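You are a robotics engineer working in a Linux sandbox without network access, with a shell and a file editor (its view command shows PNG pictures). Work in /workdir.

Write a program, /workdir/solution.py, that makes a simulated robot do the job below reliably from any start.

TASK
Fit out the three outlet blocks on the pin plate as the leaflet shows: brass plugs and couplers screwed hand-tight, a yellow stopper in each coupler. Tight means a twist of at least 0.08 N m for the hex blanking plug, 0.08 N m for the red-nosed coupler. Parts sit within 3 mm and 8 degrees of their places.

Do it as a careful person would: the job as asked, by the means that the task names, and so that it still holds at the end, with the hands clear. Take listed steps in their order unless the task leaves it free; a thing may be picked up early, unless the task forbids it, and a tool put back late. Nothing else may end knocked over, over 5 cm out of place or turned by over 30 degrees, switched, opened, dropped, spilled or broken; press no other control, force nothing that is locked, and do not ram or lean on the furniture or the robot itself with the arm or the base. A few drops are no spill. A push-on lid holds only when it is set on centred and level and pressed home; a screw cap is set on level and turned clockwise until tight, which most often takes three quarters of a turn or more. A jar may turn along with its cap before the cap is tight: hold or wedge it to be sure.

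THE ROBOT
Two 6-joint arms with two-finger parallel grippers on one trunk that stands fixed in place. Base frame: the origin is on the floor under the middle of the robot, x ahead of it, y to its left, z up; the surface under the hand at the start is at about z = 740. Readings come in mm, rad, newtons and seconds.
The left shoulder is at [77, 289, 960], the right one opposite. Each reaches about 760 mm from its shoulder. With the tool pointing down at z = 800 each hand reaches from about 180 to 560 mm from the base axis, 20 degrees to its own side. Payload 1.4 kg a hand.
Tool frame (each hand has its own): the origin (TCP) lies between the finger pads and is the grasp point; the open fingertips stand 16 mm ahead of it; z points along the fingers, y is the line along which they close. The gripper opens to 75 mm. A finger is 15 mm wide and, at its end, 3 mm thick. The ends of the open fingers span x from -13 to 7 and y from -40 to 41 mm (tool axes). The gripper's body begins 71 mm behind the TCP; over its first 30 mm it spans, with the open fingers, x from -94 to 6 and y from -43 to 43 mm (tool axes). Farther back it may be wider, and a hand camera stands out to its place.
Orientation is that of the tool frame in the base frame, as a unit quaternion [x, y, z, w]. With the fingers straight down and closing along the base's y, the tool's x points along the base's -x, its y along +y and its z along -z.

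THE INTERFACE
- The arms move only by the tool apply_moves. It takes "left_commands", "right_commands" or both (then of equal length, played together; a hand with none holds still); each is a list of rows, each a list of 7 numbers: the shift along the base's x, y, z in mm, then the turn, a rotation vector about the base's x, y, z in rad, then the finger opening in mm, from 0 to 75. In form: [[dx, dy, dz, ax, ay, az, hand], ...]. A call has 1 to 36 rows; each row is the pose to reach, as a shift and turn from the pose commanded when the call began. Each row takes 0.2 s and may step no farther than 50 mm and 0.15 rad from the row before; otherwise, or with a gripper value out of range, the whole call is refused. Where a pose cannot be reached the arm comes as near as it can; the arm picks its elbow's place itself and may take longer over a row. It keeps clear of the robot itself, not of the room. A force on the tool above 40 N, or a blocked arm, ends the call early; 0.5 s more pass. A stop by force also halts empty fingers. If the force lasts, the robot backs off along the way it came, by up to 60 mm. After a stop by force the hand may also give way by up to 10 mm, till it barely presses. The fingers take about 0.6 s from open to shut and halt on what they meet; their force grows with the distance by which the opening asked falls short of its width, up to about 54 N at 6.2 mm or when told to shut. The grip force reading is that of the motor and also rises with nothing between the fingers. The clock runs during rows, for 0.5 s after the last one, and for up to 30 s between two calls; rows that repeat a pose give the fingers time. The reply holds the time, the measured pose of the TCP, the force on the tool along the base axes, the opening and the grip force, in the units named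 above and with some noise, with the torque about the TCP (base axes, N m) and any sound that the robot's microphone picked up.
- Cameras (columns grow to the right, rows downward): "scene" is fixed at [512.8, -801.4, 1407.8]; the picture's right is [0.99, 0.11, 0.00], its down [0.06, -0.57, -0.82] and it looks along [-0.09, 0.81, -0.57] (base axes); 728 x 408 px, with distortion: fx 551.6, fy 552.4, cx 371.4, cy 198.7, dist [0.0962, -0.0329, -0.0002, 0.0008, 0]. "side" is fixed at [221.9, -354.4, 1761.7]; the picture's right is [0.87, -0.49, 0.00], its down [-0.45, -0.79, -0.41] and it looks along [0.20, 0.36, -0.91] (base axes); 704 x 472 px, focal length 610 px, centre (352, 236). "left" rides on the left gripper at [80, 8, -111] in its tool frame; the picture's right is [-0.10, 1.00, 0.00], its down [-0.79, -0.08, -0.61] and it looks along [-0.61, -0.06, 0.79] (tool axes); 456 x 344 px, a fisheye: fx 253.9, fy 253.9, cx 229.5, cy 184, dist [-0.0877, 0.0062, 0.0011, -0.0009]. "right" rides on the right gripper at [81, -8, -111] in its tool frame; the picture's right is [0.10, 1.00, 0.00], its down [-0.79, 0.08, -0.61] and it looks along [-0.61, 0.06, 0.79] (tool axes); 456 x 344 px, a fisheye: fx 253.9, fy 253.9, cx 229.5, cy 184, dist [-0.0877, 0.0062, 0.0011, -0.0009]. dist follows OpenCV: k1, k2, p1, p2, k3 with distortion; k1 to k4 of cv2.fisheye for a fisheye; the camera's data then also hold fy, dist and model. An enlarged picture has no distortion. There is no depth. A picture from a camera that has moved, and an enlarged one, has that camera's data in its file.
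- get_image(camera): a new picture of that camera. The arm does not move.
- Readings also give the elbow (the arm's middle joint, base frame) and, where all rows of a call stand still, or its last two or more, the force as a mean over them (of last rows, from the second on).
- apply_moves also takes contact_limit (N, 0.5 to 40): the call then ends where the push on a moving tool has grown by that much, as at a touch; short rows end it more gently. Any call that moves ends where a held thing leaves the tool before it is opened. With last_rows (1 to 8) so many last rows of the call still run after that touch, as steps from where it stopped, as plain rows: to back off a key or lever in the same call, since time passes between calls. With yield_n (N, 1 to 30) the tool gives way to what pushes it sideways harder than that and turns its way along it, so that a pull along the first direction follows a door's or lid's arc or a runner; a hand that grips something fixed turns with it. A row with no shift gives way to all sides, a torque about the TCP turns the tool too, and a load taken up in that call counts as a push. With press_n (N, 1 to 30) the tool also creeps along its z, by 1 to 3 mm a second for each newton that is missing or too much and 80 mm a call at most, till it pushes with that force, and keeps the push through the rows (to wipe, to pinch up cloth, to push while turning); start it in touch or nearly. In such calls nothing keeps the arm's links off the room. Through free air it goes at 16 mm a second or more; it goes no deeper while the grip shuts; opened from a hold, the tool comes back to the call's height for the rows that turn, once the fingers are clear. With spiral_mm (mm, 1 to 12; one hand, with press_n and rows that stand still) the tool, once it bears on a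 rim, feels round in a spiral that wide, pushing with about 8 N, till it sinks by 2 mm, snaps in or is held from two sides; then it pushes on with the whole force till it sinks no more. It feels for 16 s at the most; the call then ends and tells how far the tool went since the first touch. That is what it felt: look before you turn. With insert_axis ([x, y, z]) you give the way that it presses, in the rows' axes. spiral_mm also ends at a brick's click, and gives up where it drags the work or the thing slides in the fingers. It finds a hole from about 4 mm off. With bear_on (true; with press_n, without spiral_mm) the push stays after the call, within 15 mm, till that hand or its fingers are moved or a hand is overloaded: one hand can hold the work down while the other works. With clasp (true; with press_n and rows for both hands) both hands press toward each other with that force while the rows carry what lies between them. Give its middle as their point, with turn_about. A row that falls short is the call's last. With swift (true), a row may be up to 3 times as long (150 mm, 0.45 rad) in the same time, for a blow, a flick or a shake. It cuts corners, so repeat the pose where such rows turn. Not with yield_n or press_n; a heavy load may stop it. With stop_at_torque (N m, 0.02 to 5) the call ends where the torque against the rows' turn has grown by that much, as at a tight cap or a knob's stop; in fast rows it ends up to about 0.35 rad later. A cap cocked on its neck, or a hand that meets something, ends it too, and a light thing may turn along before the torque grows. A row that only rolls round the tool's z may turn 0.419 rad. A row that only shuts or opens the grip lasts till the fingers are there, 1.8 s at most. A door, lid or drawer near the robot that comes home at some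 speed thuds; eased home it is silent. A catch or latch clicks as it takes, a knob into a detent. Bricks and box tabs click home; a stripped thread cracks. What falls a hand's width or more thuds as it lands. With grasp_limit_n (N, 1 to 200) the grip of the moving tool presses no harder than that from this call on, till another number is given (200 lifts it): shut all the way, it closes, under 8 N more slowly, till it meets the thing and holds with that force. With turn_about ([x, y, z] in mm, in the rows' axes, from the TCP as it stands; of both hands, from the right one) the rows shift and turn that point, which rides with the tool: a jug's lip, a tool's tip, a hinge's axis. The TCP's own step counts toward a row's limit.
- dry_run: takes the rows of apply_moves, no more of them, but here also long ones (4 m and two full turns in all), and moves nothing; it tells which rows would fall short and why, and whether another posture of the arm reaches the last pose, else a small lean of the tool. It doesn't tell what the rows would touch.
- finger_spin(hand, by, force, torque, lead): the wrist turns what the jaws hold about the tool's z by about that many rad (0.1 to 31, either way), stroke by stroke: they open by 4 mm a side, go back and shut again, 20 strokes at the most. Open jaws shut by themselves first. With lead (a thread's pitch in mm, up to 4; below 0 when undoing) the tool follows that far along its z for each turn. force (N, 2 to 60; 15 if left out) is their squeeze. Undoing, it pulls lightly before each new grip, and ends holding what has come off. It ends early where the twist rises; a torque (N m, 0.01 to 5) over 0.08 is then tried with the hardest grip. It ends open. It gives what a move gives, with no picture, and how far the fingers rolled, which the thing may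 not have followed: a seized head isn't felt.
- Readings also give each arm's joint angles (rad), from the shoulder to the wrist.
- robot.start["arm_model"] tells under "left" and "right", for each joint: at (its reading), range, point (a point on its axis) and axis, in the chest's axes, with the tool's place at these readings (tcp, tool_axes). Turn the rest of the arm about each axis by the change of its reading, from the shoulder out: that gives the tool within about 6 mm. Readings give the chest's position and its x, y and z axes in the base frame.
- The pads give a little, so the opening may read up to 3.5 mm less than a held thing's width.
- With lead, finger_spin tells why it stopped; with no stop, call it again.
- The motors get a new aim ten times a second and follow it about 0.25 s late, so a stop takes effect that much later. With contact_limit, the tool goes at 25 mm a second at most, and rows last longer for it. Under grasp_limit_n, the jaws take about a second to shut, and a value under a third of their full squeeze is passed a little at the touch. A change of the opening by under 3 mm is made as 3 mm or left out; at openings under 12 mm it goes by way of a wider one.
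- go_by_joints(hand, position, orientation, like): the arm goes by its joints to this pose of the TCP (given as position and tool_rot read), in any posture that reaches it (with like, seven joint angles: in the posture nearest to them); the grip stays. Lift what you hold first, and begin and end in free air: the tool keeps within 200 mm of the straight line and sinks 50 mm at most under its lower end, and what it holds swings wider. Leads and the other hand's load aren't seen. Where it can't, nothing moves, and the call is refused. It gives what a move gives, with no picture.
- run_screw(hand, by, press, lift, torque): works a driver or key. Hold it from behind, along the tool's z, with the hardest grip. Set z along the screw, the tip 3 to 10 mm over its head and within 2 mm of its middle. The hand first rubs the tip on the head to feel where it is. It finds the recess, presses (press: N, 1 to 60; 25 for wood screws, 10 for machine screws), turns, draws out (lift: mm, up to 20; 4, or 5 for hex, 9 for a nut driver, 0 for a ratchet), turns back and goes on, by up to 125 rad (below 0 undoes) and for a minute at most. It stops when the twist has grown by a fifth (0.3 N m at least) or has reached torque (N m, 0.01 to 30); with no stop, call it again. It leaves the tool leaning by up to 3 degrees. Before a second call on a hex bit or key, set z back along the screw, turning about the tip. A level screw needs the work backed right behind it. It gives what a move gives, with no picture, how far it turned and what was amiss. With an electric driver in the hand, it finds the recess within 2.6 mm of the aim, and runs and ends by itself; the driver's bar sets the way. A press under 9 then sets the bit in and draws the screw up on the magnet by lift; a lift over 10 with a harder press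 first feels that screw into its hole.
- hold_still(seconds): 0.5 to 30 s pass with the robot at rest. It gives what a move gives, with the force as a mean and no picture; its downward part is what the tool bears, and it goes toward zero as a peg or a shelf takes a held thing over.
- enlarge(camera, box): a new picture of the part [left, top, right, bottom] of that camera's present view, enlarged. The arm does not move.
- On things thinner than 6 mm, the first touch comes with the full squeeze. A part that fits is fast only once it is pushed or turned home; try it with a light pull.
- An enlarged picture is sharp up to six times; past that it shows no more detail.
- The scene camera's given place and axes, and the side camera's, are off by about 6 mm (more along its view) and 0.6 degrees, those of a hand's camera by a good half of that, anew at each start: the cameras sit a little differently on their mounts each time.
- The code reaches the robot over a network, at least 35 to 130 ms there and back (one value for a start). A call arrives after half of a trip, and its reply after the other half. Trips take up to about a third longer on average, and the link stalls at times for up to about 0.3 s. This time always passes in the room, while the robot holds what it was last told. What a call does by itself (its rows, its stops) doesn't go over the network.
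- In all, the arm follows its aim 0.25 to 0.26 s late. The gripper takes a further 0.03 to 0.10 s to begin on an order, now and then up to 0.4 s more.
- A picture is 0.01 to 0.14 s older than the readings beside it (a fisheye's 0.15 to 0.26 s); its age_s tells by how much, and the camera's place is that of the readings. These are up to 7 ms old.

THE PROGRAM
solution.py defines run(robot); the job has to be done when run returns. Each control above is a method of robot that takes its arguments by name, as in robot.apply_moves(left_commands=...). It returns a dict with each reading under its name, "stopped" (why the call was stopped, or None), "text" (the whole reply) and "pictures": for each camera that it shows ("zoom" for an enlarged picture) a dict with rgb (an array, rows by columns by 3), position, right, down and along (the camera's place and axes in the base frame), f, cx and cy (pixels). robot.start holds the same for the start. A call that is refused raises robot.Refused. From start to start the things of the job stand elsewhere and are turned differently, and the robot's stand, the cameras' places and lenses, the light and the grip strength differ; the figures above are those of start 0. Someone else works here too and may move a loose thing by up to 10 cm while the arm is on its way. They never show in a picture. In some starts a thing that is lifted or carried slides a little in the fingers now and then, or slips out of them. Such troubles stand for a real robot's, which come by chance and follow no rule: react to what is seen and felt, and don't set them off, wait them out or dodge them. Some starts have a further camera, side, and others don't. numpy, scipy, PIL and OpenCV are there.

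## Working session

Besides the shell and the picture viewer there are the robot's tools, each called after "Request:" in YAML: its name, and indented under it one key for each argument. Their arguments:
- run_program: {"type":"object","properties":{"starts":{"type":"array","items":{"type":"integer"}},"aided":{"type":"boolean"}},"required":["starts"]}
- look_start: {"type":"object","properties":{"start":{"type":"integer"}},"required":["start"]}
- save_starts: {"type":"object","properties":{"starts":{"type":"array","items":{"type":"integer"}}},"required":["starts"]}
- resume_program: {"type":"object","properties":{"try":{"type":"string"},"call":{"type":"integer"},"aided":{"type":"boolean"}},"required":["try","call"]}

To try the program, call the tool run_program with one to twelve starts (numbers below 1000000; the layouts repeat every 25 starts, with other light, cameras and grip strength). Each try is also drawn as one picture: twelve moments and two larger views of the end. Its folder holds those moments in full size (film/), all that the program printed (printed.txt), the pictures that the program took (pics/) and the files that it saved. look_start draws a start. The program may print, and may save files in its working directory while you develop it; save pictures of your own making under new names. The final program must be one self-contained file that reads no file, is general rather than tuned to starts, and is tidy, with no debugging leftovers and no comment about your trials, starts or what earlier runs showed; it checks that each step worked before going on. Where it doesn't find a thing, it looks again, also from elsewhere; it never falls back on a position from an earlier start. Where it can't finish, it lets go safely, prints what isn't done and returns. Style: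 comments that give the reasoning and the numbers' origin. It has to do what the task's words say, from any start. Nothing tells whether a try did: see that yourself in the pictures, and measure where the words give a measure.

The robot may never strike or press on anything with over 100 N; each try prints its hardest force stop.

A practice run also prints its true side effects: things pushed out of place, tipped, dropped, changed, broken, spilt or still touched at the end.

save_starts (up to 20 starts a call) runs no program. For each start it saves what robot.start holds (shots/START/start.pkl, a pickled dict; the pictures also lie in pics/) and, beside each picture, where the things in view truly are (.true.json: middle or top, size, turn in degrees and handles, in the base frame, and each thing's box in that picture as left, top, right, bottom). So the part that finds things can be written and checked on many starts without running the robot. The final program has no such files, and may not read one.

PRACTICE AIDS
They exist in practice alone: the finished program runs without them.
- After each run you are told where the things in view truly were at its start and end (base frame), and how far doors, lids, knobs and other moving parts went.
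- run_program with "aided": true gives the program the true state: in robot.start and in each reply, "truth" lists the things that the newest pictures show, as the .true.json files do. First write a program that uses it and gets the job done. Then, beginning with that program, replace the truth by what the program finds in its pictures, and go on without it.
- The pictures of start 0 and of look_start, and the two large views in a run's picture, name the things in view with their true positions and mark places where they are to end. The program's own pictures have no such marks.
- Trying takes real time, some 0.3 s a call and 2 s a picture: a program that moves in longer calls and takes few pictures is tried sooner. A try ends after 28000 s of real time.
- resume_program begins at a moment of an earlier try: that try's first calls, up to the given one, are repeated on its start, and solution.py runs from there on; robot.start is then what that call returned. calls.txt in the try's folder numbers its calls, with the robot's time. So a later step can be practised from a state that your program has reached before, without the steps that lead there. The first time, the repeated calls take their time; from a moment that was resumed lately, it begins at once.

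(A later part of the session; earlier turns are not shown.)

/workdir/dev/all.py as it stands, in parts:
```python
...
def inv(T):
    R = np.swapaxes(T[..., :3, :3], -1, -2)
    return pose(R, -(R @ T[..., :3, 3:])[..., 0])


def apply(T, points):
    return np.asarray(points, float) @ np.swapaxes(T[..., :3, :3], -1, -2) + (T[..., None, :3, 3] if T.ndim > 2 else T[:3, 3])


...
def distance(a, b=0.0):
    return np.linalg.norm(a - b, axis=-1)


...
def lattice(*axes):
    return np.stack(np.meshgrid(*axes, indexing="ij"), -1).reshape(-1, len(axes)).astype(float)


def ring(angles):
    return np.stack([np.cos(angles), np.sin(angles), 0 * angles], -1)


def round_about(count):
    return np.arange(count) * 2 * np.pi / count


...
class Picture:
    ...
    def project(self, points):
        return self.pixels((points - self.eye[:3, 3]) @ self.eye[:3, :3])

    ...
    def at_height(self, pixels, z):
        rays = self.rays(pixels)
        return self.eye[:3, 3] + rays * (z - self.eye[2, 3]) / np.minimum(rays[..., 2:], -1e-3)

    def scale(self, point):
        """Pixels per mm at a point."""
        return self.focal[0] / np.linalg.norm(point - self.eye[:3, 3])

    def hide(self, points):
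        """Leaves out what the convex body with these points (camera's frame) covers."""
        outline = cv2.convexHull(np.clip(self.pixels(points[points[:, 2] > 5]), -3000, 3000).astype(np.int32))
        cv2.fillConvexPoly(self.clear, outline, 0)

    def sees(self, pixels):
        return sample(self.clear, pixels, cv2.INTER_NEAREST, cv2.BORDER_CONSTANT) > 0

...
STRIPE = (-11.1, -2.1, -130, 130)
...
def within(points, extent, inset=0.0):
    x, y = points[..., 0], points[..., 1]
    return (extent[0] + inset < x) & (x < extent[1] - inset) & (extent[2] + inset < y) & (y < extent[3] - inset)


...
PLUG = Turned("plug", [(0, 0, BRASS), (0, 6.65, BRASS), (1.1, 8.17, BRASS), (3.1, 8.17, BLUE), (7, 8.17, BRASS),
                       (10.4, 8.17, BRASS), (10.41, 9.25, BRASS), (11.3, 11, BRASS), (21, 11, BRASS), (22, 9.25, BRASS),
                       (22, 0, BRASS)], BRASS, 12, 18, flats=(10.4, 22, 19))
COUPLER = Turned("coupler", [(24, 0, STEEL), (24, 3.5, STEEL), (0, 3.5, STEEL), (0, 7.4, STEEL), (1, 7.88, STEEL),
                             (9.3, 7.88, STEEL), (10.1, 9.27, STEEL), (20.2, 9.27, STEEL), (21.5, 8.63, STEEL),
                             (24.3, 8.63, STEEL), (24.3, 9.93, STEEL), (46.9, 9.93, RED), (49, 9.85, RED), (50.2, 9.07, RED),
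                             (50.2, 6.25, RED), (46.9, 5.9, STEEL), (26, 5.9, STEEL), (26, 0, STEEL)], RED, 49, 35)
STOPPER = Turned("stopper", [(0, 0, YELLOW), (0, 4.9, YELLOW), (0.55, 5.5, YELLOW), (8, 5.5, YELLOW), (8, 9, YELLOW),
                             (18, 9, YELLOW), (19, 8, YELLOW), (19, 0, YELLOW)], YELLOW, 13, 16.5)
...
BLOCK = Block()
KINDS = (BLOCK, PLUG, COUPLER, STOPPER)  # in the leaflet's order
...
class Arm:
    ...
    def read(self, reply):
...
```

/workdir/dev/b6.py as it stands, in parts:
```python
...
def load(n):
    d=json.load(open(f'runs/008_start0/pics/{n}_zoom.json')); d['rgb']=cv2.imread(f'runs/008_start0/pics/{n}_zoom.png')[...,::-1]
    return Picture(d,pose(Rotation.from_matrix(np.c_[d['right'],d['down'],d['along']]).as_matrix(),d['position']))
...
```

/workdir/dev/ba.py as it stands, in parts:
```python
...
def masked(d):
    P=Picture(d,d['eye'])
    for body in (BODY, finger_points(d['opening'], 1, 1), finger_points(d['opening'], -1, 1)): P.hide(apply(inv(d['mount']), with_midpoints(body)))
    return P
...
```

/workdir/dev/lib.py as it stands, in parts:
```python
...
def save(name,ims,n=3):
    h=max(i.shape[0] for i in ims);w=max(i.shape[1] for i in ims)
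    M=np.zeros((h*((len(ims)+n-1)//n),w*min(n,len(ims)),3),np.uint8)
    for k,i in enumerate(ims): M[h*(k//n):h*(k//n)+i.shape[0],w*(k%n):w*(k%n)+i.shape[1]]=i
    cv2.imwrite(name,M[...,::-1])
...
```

View /tmp/m.png

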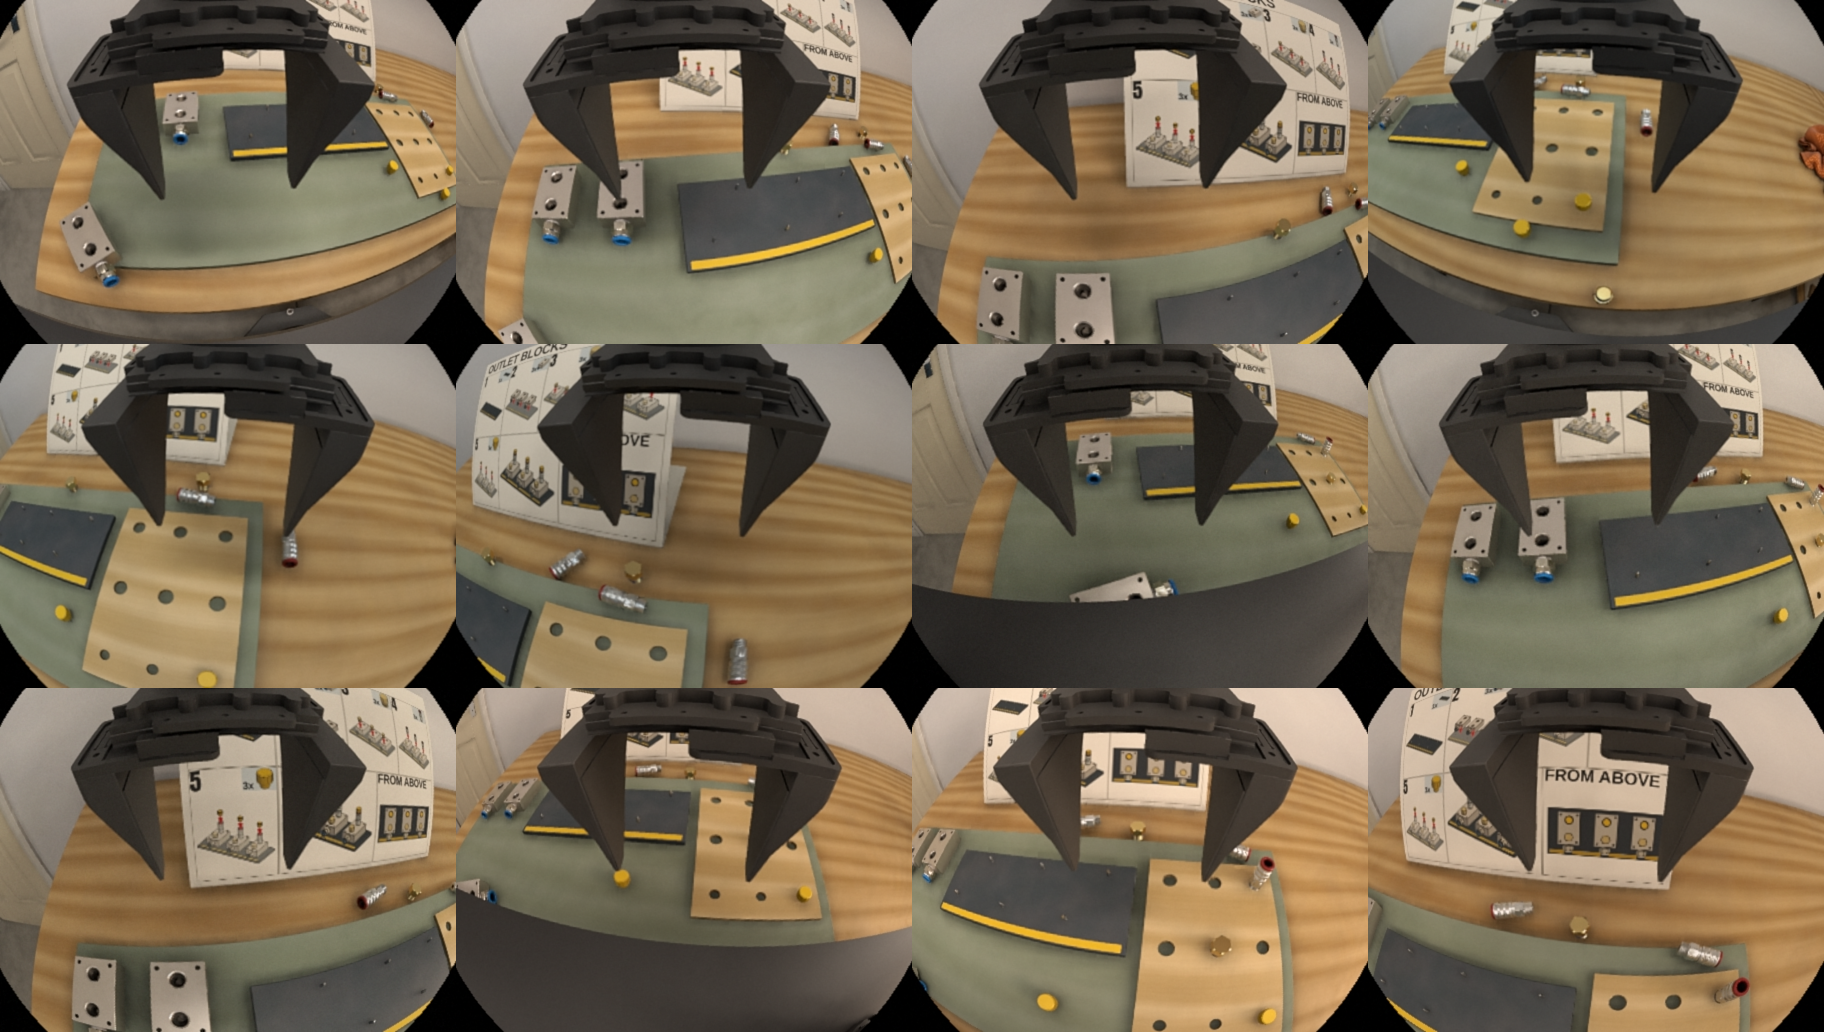

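```bash
cd /workdir && cat > dev/g1.py <<'EOF'
exec(open('/workdir/dev/lib.py').read()); exec(open('dev/ba.py').read())
KEY={'twin':BLOCK,'hex ':PLUG,'red-':COUPLER,'yell':STOPPER}
def jumble(P,s=4):
    dx, dy = (cv2.Sobel(P.shades, cv2.CV_32F, *order, scale=1 / 8) for order in ((1, 0), (0, 1)))
    c=cv2.erode(P.clear,None)
    xx, xy, yy = (cv2.GaussianBlur(a.sum(2)*c,(0,0),s) for a in (dx*dx,dx*dy,dy*dy))
    return np.sqrt(np.maximum((xx+yy)/2-np.hypot((xx-yy)/2,xy),0))
res={k.name:([],[]) for k in KINDS}
for f in sorted(glob.glob('runs/022_*/survey.pkl')):
    D=pickle.load(open(f,'rb')); B=D['board']
    TH=[(KEY[t['name'][:4]],np.array(t['centre'])-B,t) for t in D['truth'] if t['name'][:4] in KEY]
    for i,d in enumerate([d for d in D['pics'] if d['tag']=='wide']):
        P=masked(d)
        P.hide(apply(inv(P.eye),lattice(np.linspace(-100,175,12),np.linspace(-425,425,30),[798,852])-B))
        v,u=np.indices(P.clear.shape); G=P.at_height(np.stack([u,v],-1),760)
        area=within(G,(-215,208,-410,370))&(distance(G,P.eye[:3,3])<400)
        tints=P.tints()
        for kind in KINDS:
            m=jumble(P) if kind is PLUG else cv2.GaussianBlur(tints[kind.tint]*P.clear*~within(G,STRIPE,-10),(0,0),3)
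            pk=np.argwhere((m==cv2.dilate(m,np.ones((15,15))))&area&(m>.01))[:,::-1]
            val=m[pk[:,1],pk[:,0]]; g=G[pk[:,1],pk[:,0]]
            used=np.zeros(len(pk),bool)
            for k,c,t in TH:
                near=distance(pk,P.project(c))<(k.size+12)*P.scale(c); used|=near
                if k is kind and P.sees(P.project(c+k.size*.7*ring(round_about(8)))).all() and distance(c,P.eye[:3,3])<380:
                    res[kind.name][0].append((val[near].max() if near.any() else 0,f[14:16],i,c))
                elif k is not kind and near.any() and kind is not PLUG: res[kind.name][1].append((val[near].max(),f[14:16],i,c,k.name))
            for a,b in zip(val[~used],g[~used]): res[kind.name][1].append((a,f[14:16],i,b.round(),''))
for k,(t,fa) in res.items():
    t.sort(key=lambda a:a[0]); fa.sort(key=lambda a:-a[0])
    print('==',k,len(t),'true',np.percentile([a[0] for a in t],[0,5,10,25,50,90]).round(3).tolist(),'false',len(fa),[round(float(fa[i][0]),3) for i in (0,5,10,20,50,100,200,400) if i<len(fa)])
    print('  weak',[(round(float(a[0]),3),a[1],a[2],a[3][:2].tolist()) for a in t[:6]])
    print('  false',[(round(float(a[0]),3),a[1],a[2],a[3][:2].tolist(),a[4]) for a in fa[:14]])
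EOF
python3 dev/g1.py
```

```text
Traceback (most recent call last):
  File "/workdir/dev/g1.py", line 14, in <module>
    P.hide(apply(inv(P.eye),lattice(np.linspace(-100,175,12),np.linspace(-425,425,30),[798,852])-B))
    ~~~~~~^^^^^^^^^^^^^^^^^^^^^^^^^^^^^^^^^^^^^^^^^^^^^^^^^^^^^^^^^^^^^^^^^^^^^^^^^^^^^^^^^^^^^^^^^^
  File "/workdir/dev/all.py", line 225, in hide
    cv2.fillConvexPoly(self.clear, outline, 0)
    ~~~~~~~~~~~~~~~~~~^^^^^^^^^^^^^^^^^^^^^^^^
cv2.error: OpenCV(4.12.0) /io/opencv/modules/imgproc/src/drawing.cpp:2404: error: (-215:Assertion failed) points.checkVector(2, CV_32S) >= 0 in function 'fillConvexPoly'
```

```bash
cd /workdir && python3 - <<'EOF'
s=open('dev/g1.py').read()
s=s.replace("        P.hide(apply(inv(P.eye),lattice(np.linspace(-100,175,12),np.linspace(-425,425,30),[798,852])-B))\n","")
s=s.replace("        area=within","        P.clear[(P.at_height(np.stack([u,v],-1),852)+B)[...,0]<178]=0\n        area=(P.clear>0)&within")
open('dev/g1.py','w').write(s)
EOF
python3 dev/g1.py
```

```text
== block 22 true [0.338, 0.47, 0.53, 0.688, 0.774, 0.824] false 8 [0.19, 0.011]
  weak [(0.338, '43', 0, [-143.0, 219.0]), (0.466, '27', 0, [-134.0, 56.0]), (0.529, '32', 1, [-92.0, 296.0]), (0.545, '42', 2, [73.0, 200.0]), (0.59, '42', 0, [-141.0, 154.0]), (0.685, '30', 5, [73.0, 200.0])]
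  false [(0.19, '43', 5, [113.0, -350.0], 'plug'), (0.022, '42', 4, [34.0, 71.0], ''), (0.021, '42', 5, [124.0, -111.0], 'coupler'), (0.017, '42', 4, [59.0, -35.0], ''), (0.016, '42', 3, [67.0, -103.0], ''), (0.011, '42', 1, [10.0, 136.0], ''), (0.011, '42', 4, [52.0, 17.0], ''), (0.01, '42', 4, [124.0, -111.0], 'coupler')]
== plug 44 true [0.105, 0.116, 0.119, 0.143, 0.171, 0.23] false 1850 [0.335, 0.27, 0.263, 0.239, 0.199, 0.176, 0.129, 0.056]
  weak [(0.105, '41', 4, [0.0, -230.0]), (0.106, '38', 2, [146.0, -25.0]), (0.116, '30', 7, [0.0, -175.0]), (0.116, '43', 4, [0.0, -175.0]), (0.119, '43', 4, [113.0, -350.0]), (0.12, '30', 8, [181.0, -305.0])]
  false [(0.335, '47', 5, [-86.0, -177.0], ''), (0.287, '47', 6, [-83.0, -233.0], ''), (0.274, '42', 1, [-9.0, 128.0], ''), (0.273, '47', 6, [80.0, -287.0], ''), (0.271, '25', 4, [79.0, -287.0], ''), (0.27, '25', 3, [-88.0, -177.0], ''), (0.269, '42', 0, [-8.0, 124.0], ''), (0.268, '47', 5, [-87.0, -231.0], ''), (0.267, '47', 3, [-10.0, 129.0], ''), (0.265, '47', 2, [81.0, -174.0], ''), (0.263, '32', 3, [-10.0, 129.0], ''), (0.261, '47', 2, [5.0, -173.0], ''), (0.259, '47', 7, [88.0, -287.0], ''), (0.25, '32', 2, [-5.0, -129.0], '')]
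== coupler 42 true [0.0, 0.0, 0.0, 0.003, 0.112, 0.802] false 4 [0.156]
  weak [(0.0, '25', 5, [156.0, -204.0]), (0.0, '27', 2, [183.0, -6.0]), (0.0, '30', 0, [-134.0, -239.0]), (0.0, '30', 4, [148.0, -106.0]), (0.0, '32', 7, [156.0, -123.0]), (0.0, '32', 9, [180.0, -11.0])]
  false [(0.156, '42', 5, [185.0, -183.0], 'plug'), (0.027, '47', 4, [73.0, 287.0], 'block'), (0.011, '47', 1, [-121.0, 111.0], 'block'), (0.011, '47', 2, [73.0, 200.0], 'block')]
== stopper 56 true [0.0, 0.234, 0.356, 0.582, 0.751, 0.938] false 2 [0.018]
  weak [(0.0, '27', 4, [-85.0, -285.0]), (0.064, '32', 8, [-85.0, -285.0]), (0.086, '43', 4, [-85.0, -285.0]), (0.283, '42', 4, [-85.0, -285.0]), (0.297, '30', 7, [-85.0, -285.0]), (0.305, '42', 4, [-78.0, -108.0])]
  false [(0.018, '47', 6, [172.0, -198.0], 'plug'), (0.018, '47', 6, [125.0, -193.0], 'coupler')]
```

```bash
cd /workdir && cat > dev/g2.py <<'EOF'
exec(open('/workdir/dev/lib.py').read()); exec(open('dev/ba.py').read())
ims=[]
for s,i in (('27',4),('32',8),('43',4),('47',5),('42',4),('30',7)):
    D=pickle.load(open(f'runs/022_start{s}/survey.pkl','rb'))
    ims.append([d for d in D['pics'] if d['tag']=='wide'][i]['rgb'][::-1,::-1])
save('/tmp/m.png',ims,3)
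EOF
python3 dev/g2.py
```

```text
(no output)
```

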